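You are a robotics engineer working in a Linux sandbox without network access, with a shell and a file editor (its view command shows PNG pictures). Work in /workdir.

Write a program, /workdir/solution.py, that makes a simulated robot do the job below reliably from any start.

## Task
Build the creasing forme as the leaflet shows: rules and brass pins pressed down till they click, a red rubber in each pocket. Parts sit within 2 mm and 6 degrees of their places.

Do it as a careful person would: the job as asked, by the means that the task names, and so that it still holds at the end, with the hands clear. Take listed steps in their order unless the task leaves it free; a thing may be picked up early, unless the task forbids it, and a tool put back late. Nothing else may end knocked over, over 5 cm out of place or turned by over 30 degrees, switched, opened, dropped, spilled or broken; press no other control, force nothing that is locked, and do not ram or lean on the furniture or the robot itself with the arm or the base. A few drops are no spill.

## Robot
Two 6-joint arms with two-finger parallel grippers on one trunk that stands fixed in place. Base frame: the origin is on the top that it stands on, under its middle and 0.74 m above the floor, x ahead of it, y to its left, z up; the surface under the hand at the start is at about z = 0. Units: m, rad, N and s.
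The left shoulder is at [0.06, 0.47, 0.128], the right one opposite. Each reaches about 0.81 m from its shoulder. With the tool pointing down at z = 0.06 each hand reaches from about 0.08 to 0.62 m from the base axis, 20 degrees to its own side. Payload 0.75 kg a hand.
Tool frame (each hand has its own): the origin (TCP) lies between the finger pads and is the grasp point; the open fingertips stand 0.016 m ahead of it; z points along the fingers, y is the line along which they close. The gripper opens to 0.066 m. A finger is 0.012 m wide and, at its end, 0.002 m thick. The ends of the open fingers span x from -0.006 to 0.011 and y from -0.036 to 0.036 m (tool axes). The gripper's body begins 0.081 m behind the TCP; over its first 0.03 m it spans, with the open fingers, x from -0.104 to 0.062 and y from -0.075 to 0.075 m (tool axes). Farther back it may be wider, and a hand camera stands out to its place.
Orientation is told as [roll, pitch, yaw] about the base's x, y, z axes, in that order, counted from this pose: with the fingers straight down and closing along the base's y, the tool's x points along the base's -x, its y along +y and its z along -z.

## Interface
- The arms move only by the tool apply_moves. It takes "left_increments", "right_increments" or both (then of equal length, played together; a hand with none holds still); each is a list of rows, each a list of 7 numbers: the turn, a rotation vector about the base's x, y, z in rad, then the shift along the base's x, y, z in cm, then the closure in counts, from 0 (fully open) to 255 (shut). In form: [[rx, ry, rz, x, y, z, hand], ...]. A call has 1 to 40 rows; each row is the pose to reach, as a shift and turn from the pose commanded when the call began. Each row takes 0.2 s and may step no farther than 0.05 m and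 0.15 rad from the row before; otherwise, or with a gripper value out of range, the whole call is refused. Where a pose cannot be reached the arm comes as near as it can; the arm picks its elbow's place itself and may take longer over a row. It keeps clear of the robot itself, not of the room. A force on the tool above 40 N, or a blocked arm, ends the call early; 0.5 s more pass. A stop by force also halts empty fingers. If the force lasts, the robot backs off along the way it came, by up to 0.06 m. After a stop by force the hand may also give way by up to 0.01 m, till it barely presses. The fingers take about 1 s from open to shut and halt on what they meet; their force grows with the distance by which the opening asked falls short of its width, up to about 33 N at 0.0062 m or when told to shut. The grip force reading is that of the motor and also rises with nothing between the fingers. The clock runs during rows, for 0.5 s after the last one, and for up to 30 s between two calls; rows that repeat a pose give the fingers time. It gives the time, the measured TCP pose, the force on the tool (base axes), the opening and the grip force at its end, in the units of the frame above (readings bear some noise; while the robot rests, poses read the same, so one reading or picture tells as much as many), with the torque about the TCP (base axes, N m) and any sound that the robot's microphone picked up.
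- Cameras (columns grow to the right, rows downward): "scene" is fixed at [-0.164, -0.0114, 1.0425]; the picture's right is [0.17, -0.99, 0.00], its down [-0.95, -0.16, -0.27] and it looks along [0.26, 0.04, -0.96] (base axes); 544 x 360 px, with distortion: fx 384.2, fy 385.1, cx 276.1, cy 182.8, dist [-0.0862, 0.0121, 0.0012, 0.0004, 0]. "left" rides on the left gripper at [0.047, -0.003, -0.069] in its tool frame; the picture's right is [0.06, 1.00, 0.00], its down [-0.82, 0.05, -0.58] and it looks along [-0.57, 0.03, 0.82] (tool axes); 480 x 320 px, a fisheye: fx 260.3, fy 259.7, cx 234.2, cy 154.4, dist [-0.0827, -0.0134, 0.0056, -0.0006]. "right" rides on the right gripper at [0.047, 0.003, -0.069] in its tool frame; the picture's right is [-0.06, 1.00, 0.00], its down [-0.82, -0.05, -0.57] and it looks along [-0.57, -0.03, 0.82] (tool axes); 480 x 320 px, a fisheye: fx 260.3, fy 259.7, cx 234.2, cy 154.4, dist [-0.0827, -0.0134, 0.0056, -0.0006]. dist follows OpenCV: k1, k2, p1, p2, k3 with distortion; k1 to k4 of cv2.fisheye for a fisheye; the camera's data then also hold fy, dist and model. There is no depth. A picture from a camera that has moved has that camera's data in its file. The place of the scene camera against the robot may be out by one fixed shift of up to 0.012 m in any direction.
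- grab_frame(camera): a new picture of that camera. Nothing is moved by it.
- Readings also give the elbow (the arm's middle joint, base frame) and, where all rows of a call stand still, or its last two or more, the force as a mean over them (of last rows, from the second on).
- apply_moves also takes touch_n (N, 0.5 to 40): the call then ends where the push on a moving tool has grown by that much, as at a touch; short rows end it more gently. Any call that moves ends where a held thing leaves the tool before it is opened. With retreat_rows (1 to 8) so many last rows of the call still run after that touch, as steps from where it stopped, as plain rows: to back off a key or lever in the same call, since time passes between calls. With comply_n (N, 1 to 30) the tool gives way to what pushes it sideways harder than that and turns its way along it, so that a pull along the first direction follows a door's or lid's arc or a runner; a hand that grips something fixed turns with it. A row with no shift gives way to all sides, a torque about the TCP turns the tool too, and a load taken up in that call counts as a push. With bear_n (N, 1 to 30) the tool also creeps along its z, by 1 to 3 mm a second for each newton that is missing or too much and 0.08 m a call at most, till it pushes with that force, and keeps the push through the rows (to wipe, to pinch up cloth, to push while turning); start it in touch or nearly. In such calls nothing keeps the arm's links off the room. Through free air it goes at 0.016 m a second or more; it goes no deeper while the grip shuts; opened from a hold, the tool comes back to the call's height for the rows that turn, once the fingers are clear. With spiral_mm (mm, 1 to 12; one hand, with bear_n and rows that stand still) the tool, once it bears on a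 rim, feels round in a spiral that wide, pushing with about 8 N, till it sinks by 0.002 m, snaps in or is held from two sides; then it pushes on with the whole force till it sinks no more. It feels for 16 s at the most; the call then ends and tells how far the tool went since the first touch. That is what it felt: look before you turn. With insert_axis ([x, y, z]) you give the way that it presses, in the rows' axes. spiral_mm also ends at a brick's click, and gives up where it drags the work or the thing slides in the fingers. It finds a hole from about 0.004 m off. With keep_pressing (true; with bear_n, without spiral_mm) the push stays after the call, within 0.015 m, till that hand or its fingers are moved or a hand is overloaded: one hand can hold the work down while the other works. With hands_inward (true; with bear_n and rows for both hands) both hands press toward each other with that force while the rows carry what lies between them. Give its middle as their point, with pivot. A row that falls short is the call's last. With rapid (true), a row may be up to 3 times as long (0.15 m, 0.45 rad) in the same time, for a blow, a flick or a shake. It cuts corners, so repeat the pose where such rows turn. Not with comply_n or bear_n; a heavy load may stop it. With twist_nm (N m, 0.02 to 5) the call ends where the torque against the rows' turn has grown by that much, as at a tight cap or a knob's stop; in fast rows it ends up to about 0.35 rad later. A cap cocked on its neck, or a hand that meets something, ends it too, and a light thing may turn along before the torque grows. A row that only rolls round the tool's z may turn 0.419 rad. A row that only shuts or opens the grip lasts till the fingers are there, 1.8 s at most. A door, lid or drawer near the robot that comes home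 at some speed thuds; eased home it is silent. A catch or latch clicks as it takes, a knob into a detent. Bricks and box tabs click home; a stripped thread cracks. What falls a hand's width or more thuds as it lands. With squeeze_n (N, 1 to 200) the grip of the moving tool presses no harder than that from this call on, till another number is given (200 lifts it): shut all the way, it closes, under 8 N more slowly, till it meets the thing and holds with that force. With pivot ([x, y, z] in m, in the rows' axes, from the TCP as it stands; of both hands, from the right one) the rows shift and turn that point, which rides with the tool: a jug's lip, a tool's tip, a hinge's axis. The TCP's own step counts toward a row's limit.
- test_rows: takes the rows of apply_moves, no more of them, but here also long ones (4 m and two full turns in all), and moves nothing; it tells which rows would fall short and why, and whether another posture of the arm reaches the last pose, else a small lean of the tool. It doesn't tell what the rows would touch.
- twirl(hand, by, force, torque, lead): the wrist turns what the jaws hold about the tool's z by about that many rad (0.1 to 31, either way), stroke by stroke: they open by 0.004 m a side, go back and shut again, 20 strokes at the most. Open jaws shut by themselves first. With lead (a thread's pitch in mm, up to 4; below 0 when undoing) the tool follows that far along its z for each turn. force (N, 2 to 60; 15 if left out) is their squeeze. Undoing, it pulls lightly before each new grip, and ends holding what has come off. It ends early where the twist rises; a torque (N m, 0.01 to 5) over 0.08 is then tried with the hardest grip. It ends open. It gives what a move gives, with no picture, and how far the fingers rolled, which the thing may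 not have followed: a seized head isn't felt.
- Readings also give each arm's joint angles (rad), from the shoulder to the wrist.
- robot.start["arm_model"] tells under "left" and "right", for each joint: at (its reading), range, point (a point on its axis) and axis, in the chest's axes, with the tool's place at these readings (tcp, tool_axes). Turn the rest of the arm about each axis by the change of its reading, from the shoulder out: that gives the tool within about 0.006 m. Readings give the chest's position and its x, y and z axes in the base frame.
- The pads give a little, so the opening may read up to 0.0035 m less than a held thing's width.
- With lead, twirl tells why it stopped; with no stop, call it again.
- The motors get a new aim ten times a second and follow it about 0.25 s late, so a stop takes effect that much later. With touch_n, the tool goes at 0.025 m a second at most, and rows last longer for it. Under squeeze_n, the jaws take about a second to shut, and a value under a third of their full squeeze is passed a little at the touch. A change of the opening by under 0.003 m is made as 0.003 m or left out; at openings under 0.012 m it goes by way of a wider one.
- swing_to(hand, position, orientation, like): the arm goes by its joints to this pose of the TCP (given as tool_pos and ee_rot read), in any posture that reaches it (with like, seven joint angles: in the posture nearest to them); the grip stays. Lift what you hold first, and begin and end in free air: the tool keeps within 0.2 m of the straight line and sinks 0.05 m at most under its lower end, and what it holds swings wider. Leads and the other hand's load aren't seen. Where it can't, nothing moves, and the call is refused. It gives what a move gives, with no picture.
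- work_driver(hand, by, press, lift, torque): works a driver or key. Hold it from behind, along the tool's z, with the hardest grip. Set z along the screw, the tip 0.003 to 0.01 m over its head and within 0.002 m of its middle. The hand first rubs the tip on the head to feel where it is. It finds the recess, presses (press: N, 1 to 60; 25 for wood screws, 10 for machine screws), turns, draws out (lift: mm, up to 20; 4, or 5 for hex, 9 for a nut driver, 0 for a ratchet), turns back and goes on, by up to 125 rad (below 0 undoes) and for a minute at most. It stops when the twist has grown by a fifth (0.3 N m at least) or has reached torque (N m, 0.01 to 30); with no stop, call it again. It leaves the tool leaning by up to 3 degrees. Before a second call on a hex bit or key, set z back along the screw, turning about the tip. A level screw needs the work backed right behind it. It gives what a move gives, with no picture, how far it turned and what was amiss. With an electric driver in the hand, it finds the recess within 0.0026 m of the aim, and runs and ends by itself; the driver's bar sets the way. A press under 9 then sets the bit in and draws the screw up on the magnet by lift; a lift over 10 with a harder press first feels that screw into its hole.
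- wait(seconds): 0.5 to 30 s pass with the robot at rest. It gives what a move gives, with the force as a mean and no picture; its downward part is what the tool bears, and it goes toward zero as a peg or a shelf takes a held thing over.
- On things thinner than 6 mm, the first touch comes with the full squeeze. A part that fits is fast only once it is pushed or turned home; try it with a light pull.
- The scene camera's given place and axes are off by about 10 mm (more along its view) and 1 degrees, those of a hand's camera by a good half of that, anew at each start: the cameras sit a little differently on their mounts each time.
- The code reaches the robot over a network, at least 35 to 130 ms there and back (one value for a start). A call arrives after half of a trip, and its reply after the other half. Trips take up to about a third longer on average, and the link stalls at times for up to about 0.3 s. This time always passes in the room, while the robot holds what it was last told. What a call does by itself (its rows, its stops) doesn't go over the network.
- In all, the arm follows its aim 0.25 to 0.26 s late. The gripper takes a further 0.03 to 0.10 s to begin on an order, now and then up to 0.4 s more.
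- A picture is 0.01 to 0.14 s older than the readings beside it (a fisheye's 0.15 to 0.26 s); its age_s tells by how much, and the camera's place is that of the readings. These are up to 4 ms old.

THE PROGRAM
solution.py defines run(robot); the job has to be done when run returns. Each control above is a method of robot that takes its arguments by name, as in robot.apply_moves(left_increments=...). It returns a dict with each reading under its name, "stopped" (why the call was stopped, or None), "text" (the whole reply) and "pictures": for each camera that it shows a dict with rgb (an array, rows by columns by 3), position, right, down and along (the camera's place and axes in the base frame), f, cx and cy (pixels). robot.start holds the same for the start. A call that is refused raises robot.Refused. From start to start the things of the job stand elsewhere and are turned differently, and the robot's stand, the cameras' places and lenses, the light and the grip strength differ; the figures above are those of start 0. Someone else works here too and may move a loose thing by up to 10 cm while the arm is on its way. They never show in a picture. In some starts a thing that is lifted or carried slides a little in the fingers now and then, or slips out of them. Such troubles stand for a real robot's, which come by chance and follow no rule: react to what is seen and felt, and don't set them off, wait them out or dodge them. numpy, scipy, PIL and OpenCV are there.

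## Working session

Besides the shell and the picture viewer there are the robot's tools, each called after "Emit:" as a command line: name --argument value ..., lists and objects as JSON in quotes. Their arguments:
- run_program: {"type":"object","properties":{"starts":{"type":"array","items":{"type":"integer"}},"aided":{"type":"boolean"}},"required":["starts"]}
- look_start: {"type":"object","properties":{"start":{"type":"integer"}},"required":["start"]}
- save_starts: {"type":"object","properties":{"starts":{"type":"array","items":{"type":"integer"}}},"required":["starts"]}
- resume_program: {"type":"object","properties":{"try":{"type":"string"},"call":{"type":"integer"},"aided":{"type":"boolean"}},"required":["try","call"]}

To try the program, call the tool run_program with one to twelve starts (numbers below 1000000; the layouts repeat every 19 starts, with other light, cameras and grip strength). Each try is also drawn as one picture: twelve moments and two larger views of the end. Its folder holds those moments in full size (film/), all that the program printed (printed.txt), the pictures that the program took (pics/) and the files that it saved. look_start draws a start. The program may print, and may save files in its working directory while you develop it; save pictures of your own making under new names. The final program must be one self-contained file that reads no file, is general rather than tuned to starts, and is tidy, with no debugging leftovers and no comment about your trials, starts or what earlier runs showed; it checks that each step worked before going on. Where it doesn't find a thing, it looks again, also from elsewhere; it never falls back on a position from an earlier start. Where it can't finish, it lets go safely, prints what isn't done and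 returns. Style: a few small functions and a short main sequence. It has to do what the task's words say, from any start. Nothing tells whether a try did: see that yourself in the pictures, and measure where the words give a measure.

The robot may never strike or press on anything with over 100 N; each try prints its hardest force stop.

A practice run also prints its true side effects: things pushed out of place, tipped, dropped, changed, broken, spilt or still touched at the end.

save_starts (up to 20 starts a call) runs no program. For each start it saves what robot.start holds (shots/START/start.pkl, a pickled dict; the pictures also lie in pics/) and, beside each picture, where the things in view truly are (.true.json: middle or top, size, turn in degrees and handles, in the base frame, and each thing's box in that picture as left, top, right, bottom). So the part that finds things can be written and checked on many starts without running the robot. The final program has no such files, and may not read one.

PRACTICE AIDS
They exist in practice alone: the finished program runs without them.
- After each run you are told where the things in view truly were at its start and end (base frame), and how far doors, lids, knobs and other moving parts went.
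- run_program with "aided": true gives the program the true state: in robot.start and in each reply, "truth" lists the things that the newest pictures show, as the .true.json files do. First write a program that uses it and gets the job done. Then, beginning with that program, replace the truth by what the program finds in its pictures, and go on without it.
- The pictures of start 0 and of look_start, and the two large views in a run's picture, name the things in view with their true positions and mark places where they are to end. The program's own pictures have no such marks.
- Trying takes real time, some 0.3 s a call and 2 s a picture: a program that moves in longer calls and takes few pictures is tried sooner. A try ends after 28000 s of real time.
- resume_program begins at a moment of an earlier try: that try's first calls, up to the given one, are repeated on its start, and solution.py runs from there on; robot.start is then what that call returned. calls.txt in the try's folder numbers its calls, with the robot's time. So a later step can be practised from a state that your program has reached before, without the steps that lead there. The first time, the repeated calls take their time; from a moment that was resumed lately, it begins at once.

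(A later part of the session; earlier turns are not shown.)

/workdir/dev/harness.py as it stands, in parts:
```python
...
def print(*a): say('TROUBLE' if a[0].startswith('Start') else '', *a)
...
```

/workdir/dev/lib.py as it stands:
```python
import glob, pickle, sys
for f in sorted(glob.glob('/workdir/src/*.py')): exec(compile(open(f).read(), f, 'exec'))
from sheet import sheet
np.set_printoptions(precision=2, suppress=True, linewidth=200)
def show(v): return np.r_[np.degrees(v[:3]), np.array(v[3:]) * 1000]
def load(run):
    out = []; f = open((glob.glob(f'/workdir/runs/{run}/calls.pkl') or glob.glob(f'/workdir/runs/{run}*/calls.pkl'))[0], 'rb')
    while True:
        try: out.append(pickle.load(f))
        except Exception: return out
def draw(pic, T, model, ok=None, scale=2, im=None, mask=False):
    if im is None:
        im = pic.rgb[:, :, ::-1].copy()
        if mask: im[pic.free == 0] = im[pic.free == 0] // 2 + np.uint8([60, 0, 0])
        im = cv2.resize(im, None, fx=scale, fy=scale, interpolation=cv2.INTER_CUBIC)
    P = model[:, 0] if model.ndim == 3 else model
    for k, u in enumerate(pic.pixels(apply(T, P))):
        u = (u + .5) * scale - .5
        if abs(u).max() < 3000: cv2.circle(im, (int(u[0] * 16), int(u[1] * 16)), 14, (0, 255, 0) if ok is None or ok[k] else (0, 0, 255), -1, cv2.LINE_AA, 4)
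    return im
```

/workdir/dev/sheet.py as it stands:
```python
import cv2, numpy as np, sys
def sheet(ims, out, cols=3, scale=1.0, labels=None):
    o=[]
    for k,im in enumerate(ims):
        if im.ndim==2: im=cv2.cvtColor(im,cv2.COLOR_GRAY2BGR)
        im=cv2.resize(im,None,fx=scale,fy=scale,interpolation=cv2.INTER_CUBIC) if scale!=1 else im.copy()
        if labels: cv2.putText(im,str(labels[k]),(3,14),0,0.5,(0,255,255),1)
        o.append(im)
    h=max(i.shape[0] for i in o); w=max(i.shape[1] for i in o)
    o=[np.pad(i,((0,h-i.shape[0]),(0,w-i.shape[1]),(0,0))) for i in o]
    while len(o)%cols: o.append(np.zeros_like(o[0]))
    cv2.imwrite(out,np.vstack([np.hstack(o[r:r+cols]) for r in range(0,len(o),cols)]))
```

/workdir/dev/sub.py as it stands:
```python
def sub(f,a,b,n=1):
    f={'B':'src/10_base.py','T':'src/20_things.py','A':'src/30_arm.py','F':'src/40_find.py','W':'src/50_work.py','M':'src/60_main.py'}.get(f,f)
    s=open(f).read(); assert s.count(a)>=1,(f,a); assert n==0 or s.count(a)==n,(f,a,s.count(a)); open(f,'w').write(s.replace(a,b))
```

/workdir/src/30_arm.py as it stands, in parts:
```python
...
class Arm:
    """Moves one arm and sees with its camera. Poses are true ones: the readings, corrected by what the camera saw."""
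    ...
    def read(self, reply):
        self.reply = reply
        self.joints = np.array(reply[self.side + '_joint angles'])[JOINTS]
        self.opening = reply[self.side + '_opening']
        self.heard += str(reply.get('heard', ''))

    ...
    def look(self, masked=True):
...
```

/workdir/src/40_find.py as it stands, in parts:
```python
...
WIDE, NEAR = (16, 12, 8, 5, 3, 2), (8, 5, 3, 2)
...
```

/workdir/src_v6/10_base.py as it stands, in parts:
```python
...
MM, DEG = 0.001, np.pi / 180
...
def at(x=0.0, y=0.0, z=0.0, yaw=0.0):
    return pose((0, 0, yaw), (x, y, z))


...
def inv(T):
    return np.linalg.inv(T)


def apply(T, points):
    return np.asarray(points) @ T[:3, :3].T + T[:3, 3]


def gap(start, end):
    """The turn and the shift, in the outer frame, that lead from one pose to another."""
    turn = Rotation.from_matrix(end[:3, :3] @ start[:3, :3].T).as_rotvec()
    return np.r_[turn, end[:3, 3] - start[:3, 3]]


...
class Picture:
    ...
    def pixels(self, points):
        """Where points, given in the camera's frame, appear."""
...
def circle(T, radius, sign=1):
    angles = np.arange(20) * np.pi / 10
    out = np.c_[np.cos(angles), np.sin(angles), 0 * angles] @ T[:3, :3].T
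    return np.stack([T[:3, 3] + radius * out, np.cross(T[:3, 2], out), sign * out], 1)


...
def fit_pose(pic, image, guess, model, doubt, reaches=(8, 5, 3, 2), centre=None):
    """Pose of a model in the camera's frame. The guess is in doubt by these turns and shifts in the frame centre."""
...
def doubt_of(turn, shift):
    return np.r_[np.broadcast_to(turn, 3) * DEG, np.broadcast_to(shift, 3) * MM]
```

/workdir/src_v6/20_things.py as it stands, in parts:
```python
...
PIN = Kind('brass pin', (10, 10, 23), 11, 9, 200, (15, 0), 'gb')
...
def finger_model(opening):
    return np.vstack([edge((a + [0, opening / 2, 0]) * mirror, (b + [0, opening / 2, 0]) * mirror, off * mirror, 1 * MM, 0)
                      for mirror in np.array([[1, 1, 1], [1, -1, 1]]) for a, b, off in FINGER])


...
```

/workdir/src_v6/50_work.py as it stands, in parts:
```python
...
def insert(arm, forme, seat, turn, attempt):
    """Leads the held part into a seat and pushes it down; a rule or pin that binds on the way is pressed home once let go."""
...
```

View /workdir/v/a.png

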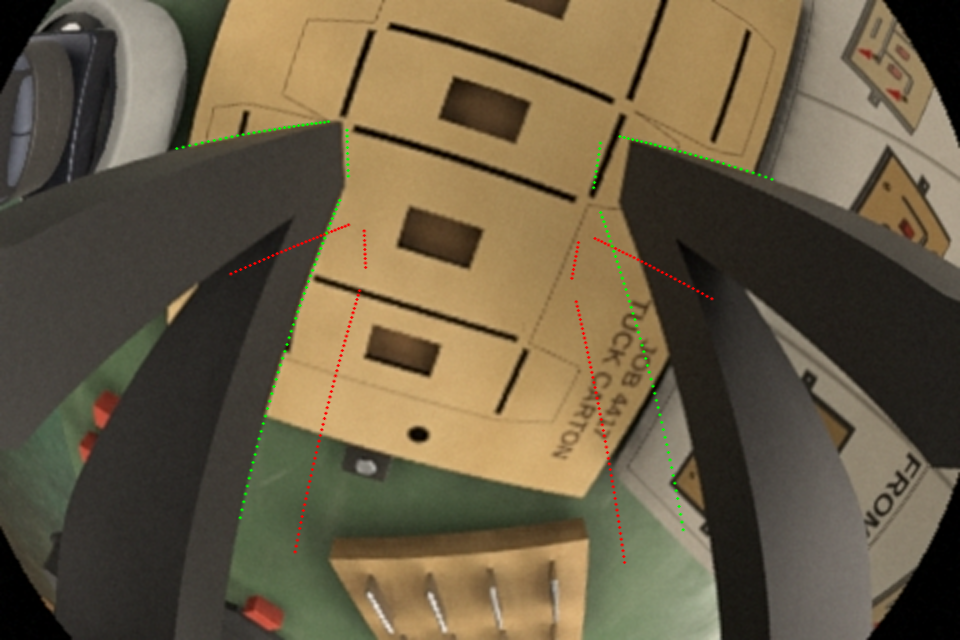

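```bash
cd /workdir && cat > dev/fing3.py <<'EOF'
import sys,time; sys.path.insert(0,'/workdir/dev')
import lib; from lib import *
for run in sys.argv[1:]:
    f=open(f'/workdir/runs/{run}/calls.pkl','rb'); L=[pickle.load(f) for _ in range(12)]
    j=[j for j,(n,k,r) in enumerate(L) if n=='grab_frame' and k['camera']!='scene'][1]; side=L[j][1]['camera']
    class R: start=L[0][2]; grab_frame=staticmethod(lambda camera: L[j][2])
    arm=Arm(R,side); arm.read(L[j-1][2]); pic=arm.look(masked=False); model=finger_model(arm.opening)
    t=time.time()
    guesses=[at(x*MM,y*MM,z*MM)@inv(arm.camera) for x,y,z in product(range(-24,25,6),range(-15,16,5),range(-24,25,8))]
    fits=sorted((fit_pose(pic,pic.light,T,model,doubt_of(0.6,8),WIDE) for T in guesses),key=lambda f:-f.hits.sum())
    print(run,side,'%.1fs'%(time.time()-t),arm.camera[:3,3]*1000,[int(f.hits.sum()) for f in fits[:40:4]],round(fits[0].share,2),show(gap(arm.camera,inv(fits[0].pose))))
    if '587' in run: im=draw(pic,fits[0].pose,model,fits[0].hits,2); cv2.imwrite('/workdir/v/a.png',im)
EOF
python3 dev/fing3.py 036_start587 036_start588 036_start404 036_start574; grep -h -m1 "^fingers" runs/036_start{588,404,574}/out.txt
```

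```text
036_start587 left 7.2s [ 46.98  -3.15 -68.37] [162, 162, 103, 99, 92, 83, 78, 76, 71, 69] 0.91 [ -0.07  -0.57   0.19 -23.    -0.6   16.34]
036_start588 left 7.3s [ 46.48  -3.02 -67.78] [174, 174, 174, 173, 173, 173, 173, 173, 173, 173] 0.98 [-0.5   0.69 -0.2   1.01  1.46 -8.35]
036_start404 right 7.6s [ 48.     2.61 -68.2 ] [171, 171, 171, 171, 171, 171, 121, 114, 98, 88] 0.96 [ 0.02 -0.11  0.01 -7.84  0.85 12.82]
036_start574 left 7.3s [ 47.76  -2.95 -68.06] [169, 169, 169, 169, 169, 169, 169, 168, 168, 131] 0.95 [-0.73  0.01 -0.48 -6.98  3.97  5.71]
fingers 174 0.9775280898876404 [-0.5   0.7  -0.2   1.01  1.47 -8.39]
fingers 171 0.9606741573033708 [ 0.02 -0.11  0.01 -7.84  0.84 12.8 ]
fingers 169 0.949438202247191 [-0.73  0.01 -0.48 -6.98  3.97  5.73]
```

```bash
cd /workdir && PYTHONPATH=dev python3 - <<'EOF'
from sub import sub
sub('F', "    guesses = [at(x * MM, y * MM, z * MM) @ inv(arm.camera) for x, y in product(range(-10, 11, 5), repeat=2) for z in (-7, 0, 7)]\n",
 "    shifts = np.array(list(product(range(-30, 31, 5), range(-20, 21, 5), range(-32, 33, 8)))) * MM\n    guesses = [at(*shift) @ inv(arm.camera) for shift in shifts]\n")
EOF
awk '/^rubber/{p=1} p' runs/036_start404/out.txt | grep "^rubber\|^checkpoint\|TROUBLE" | cut -c1-100 | head -24; echo ...; awk '/^brass/{p=1} p' runs/036_start404/out.txt | grep -v "^      \|heard: snap\|stage" | cut -c1-150 | head -52
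```

```text
rubber 96 1.0 [ -0.16   0.37  32.61 596.7  266.85  19.55]
rubber [('left', 7.8, 35, array([-70.,   0.]))] True 1291.8
TROUBLE Starting afresh: the rubber was not seen.
checkpoint 1274
rubber 96 1.0 [  0.02  -0.15  14.92 562.13 210.38  18.95]
rubber [('left', 7.9, 35, array([-70.,   0.]))] True 1309.6
checkpoint 1329
rubber 67 0.77 [  0.09   0.09 126.31 563.92 158.19  17.4 ]
rubber [('left', 5.9, 28, array([-20.,   0.]))] True 1366.8
TROUBLE Starting afresh: the rubber was not seen.
checkpoint 1343
rubber 96 1.0 [  0.4    0.09  14.82 539.31 366.44  20.29]
rubber [('left', 5.3, 28, array([-20.,   0.]))] True 1379.9
checkpoint 1385
rubber 81 0.87 [ -0.06   0.09  37.78 561.02 150.64  18.81]
rubber [('left', 6.0, 10, array([30.,  0.]))] True 1432.4
checkpoint 1435
TROUBLE Starting afresh: the rubber was not found.
checkpoint 1479
TROUBLE Starting afresh: the rubber was not found.
checkpoint 1522
TROUBLE Starting afresh: the rubber was not found.
checkpoint 1565
TROUBLE Starting afresh: the rubber was not found.
...
brass pin [('right', 6.3, 35, array([119.,  18.]))] False 2183.1
  closed brass pin [-0.03  0.16 -0.23 -0.04  0.   -0.18] opening 0.0087
  tamp [ 0.38 -0.04 -0.53 -0.23  0.63 -0.79] -
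  raw swing 0.0
  hold 0.545 1.8 0.0 -
  off [ 0.   -0.2   0.   -1.72  0.   -0.95]
  enter 0 2 [0. 1.] q2 0.87 miss
  pushed 8.5 left 10.6  -
  failed the brass pin does not go down
  tamp [-0.07 -0.7   0.26  0.27  0.53 -0.55] -
  raw swing 0.0
  hold 0.681 0.8 0.0 -
  off [ 0.   -0.9   0.   -2.69  0.   -1.52]
  enter 1 2 [0. 1.] q2 0.88 miss
  failed the corner does not sink into the seat
  tamp [-0.13  0.29  0.11 -1.67  0.07 -0.14] -
  raw swing -3.0
  hold 0.606 0.6 0.0 -
  off [ 0.   -0.61  0.   -3.22  0.   -1.65]
  enter 2 2 [ 0. -1.] q2 0.87 miss
  pushed 8.5 left 4.1  -
  placed 2  -
checkpoint 2082
brass pin [('left', 2.0, 20, array([100., -88.]))] True 2233.8
  closed brass pin [ 0.16  0.05  0.28  0.51 -0.05  0.32] opening 0.0087
  tamp [-0.32  1.48 -0.42 -0.96 -1.09 -4.65] short  [0.472, 0.07, 0.017] y90 t0 [0.005, 0.028] dz27.9
  raw swing -3.0
  hold 0.545 -0.6 0.0 -
  off [ 0.    1.43  0.    1.25  0.   -4.18]
  tamp [-0.09  0.25 -0.74  0.1  -1.31  0.42] short  [0.472, 0.07, 0.017] y90 t0 [0.005, 0.028] dz27.2
  closed brass pin [-0.32  0.11 -0.16  0.    1.4  -0.04] opening 0.0087
  raw swing -4.5
  hold 0.614 -0.0 0.0 -
  enter 0 2 [0. 1.] q2 1.16 miss
  pushed 8.5 left 4.0  -
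  placed 0  -
checkpoint 2147
  home 0 left
  pushed 13.2 left -4.2 snap -
checkpoint 2166
brass pin [('right', 6.3, 35, array([119.,  18.]))] True 2338.3
  closed brass pin [-0.18 -0.1   0.37  1.12  0.56  0.43] opening 0.0087
  tamp [ 0.27 -0.12  0.01 -0.83  2.05 -1.12] -
  raw swing 1.5
  hold 0.552 1.2 0.0 -
  off [ 0.   -0.03  0.   -0.57  0.   -0.12]
  enter 0 2 [0. 1.] q2 0.86 miss
  pushed 8.5 left 6.8  -
  placed 0  -
checkpoint 2209
  home 0 left
  pushed 13.2 left -10.1  -
```

```bash
cd /workdir && awk '/^checkpoint 2209/{p=1} p' runs/036_start404/out.txt | grep -v "sight\|stage" | cut -c1-150 | head -32; awk '/^checkpoint 1822/{p=1} p' runs/036_start404/out.txt | grep "^rubber" | head -2;  grep "^rubber" runs/036_start404/out.txt | tail -2; python3 - <<'EOF'
import sys; sys.path.insert(0,'/workdir/dev')
from lib import *
L=[x for x in load('036_start404') if x[0]!='note']
ims=[];lab=[]
for a,b,n in ((1435,1450,3),(2209,2245,5)):
    I=[i for i in range(a,b) if L[i][0]=='grab_frame' and L[i][1]['camera']!='scene']
    for i in (I[:n] if a<2000 else I[1:4]+I[-2:]):
        ims.append(L[i][2]['pictures'][L[i][1]['camera']]['rgb'][:,:,::-1]); lab.append(f'{i} {L[i][1]["camera"]}')
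sheet(ims,'/workdir/v/a.png',4,0.85,lab)
pickle.dump({i:L[i][2]['pictures'] for i in range(1435,1480) if L[i][0]=='grab_frame'},open('/workdir/dev/rub404.pkl','wb'))
EOF
```

```text
checkpoint 2209
  home 0 left
      push 1.5 high 14.5 [-13.8, 14.2, -1.2]  -
      push 1.5 high 10.9 [-0.4, 1.1, 4.7]  -
      push 1.5 high 7.7 [1.4, -1.4, 4.4]  -
      push 1.5 high 5.3 [0.0, 0.3, 5.1]  -
      push 3.1 high 5.7 [11.5, -13.3, -0.3]  -
      push 5.5 high 3.2 [12.6, -14.7, -1.3]  -
      push 5.5 high 1.2 [9.3, -10.2, 0.1]  -
      push 5.5 high -1.1 [-6.6, 8.3, 7.6]  -
      push 8.7 high -1.1 [-7.0, 7.7, 8.1]  -
      push 13.2 high -1.1 [-2.8, 4.9, 12.2]  -
      push 13.2 high -10.1 [4.1, -2.1, 13.4]  -
  pushed 13.2 left -10.1  -
brass pin [('left', 0.0, 0, array([119.,  18.]))] True 2487.4
  closed brass pin [-0.11  0.52 -0.06 -0.08  0.14 -0.07] opening 0.0
  failed the brass pin was not gripped
TROUBLE Starting afresh: the brass pin was not gripped.
checkpoint 2245
brass pin [('right', 6.3, 35, array([119.,  18.]))] True 2465.2
  closed brass pin [0.05 0.01 0.3  0.52 0.21 0.15] opening 0.0085
  tamp [-0.4   0.22  0.21  0.78  0.56 -0.52] -
  raw swing 1.5
  hold 0.507 2.2 0.0 -
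  off [ 0.    0.21  0.   -1.8   0.   -0.1 ]
  enter 0 2 [0. 1.] q2 0.84 miss
  failed the corner slid over the seat
  tamp [-0.06  0.52  0.13 -1.99 -0.43 -0.06] -
  raw swing 0.0
  hold 0.53 -0.4 0.0 -
  off [ 0.    0.73  0.   -1.26  0.   -0.15]
  enter 1 2 [0. 1.] q2 0.81 miss
rubber 95 0.99 [  0.05   0.1   58.18 564.69 308.49  18.99]
rubber [('left', 0.8, 0, array([80.,  0.]))] True 2191.4
```

View /workdir/v/a.png

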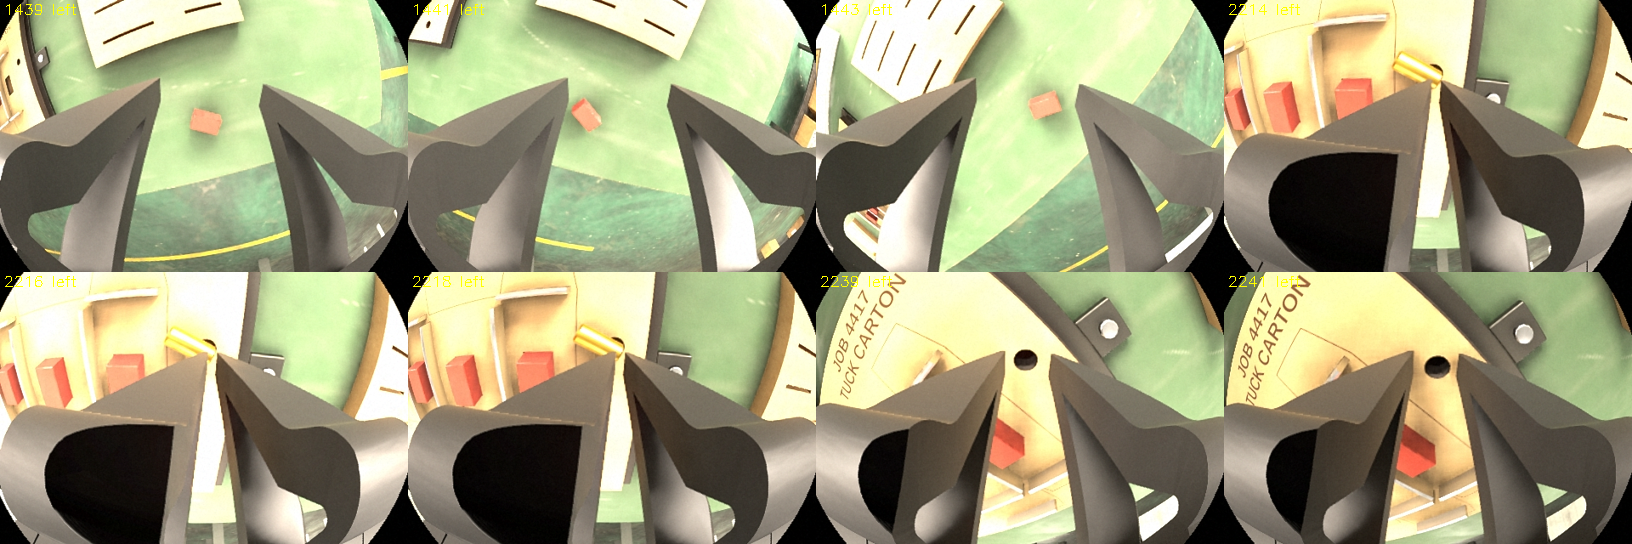

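```bash
cd /workdir && awk '/^checkpoint 2166/{p=1} /^checkpoint 2209/{p=0} p' runs/036_start404/out.txt | grep "stage\|push\|enter" | cut -c1-110; python3 - <<'EOF'
import sys; sys.path.insert(0,'/workdir/dev')
from lib import *
L=load('036_start404'); i=-1; ims=[];lab=[]
for n,k,r in L:
    if n!='note': i+=1
    if n=='grab_frame': last=r['pictures'][k['camera']]
    if n=='note' and k['what']=='sight' and 2186<=i<=2209:
        pic=Picture(last); C=PIN.corners[(abs(PIN.corners[:,2])<1e-4)|(PIN.corners[:,2]<-0.0225)][::2]
        im=draw(pic,inv(k['camera'])@k['held'],C,None,3)
        im=draw(pic,k['fit']['pose'],circle(at(.119,.018),.005),np.zeros(20,bool),3,im)
        c=pic.pixels(apply(inv(k['camera'])@k['held'],[0,0,-0.011]))*3; ims.append(im[max(0,int(c[1])-170):int(c[1])+150,int(c[0])-90:int(c[0])+90]); lab.append(i)
sheet(ims,'/workdir/v/a.png',9,1,lab)
P=pickle.load(open('/workdir/dev/rub404.pkl','rb'))
print(P[1439]['left']['rgb'][140:146:2,238:246:3].reshape(-1,3), P[1439]['left']['rgb'][120,200])
EOF
```

```text
  enter 0 2 [0. 1.] q2 0.86 miss
    stage [ 0.   -2.11 -2.66] low 0.0 -
    stage [ 0.   -1.01 -3.52] low 0.0 -
    stage [ 0.   -0.17 -5.29] low 0.0 -
      push 1.5 high 6.8 [-9.7, -20.0, 2.5]  -
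      push 3.1 high 7.7 [12.4, 24.3, -5.2]  -
      push 5.3 high 9.3 [-3.0, -3.3, -6.1]  -
      push 8.5 high 9.4 [7.2, 16.5, -2.2]  -
  pushed 8.5 left 6.8  -
[[255 185 142]
 [253 184 141]
 [255 185 143]
 [255 183 139]
 [255 187 142]
 [254 183 141]
 [253 181 139]
 [255 185 142]
 [253 181 139]] [217 240 173]
```

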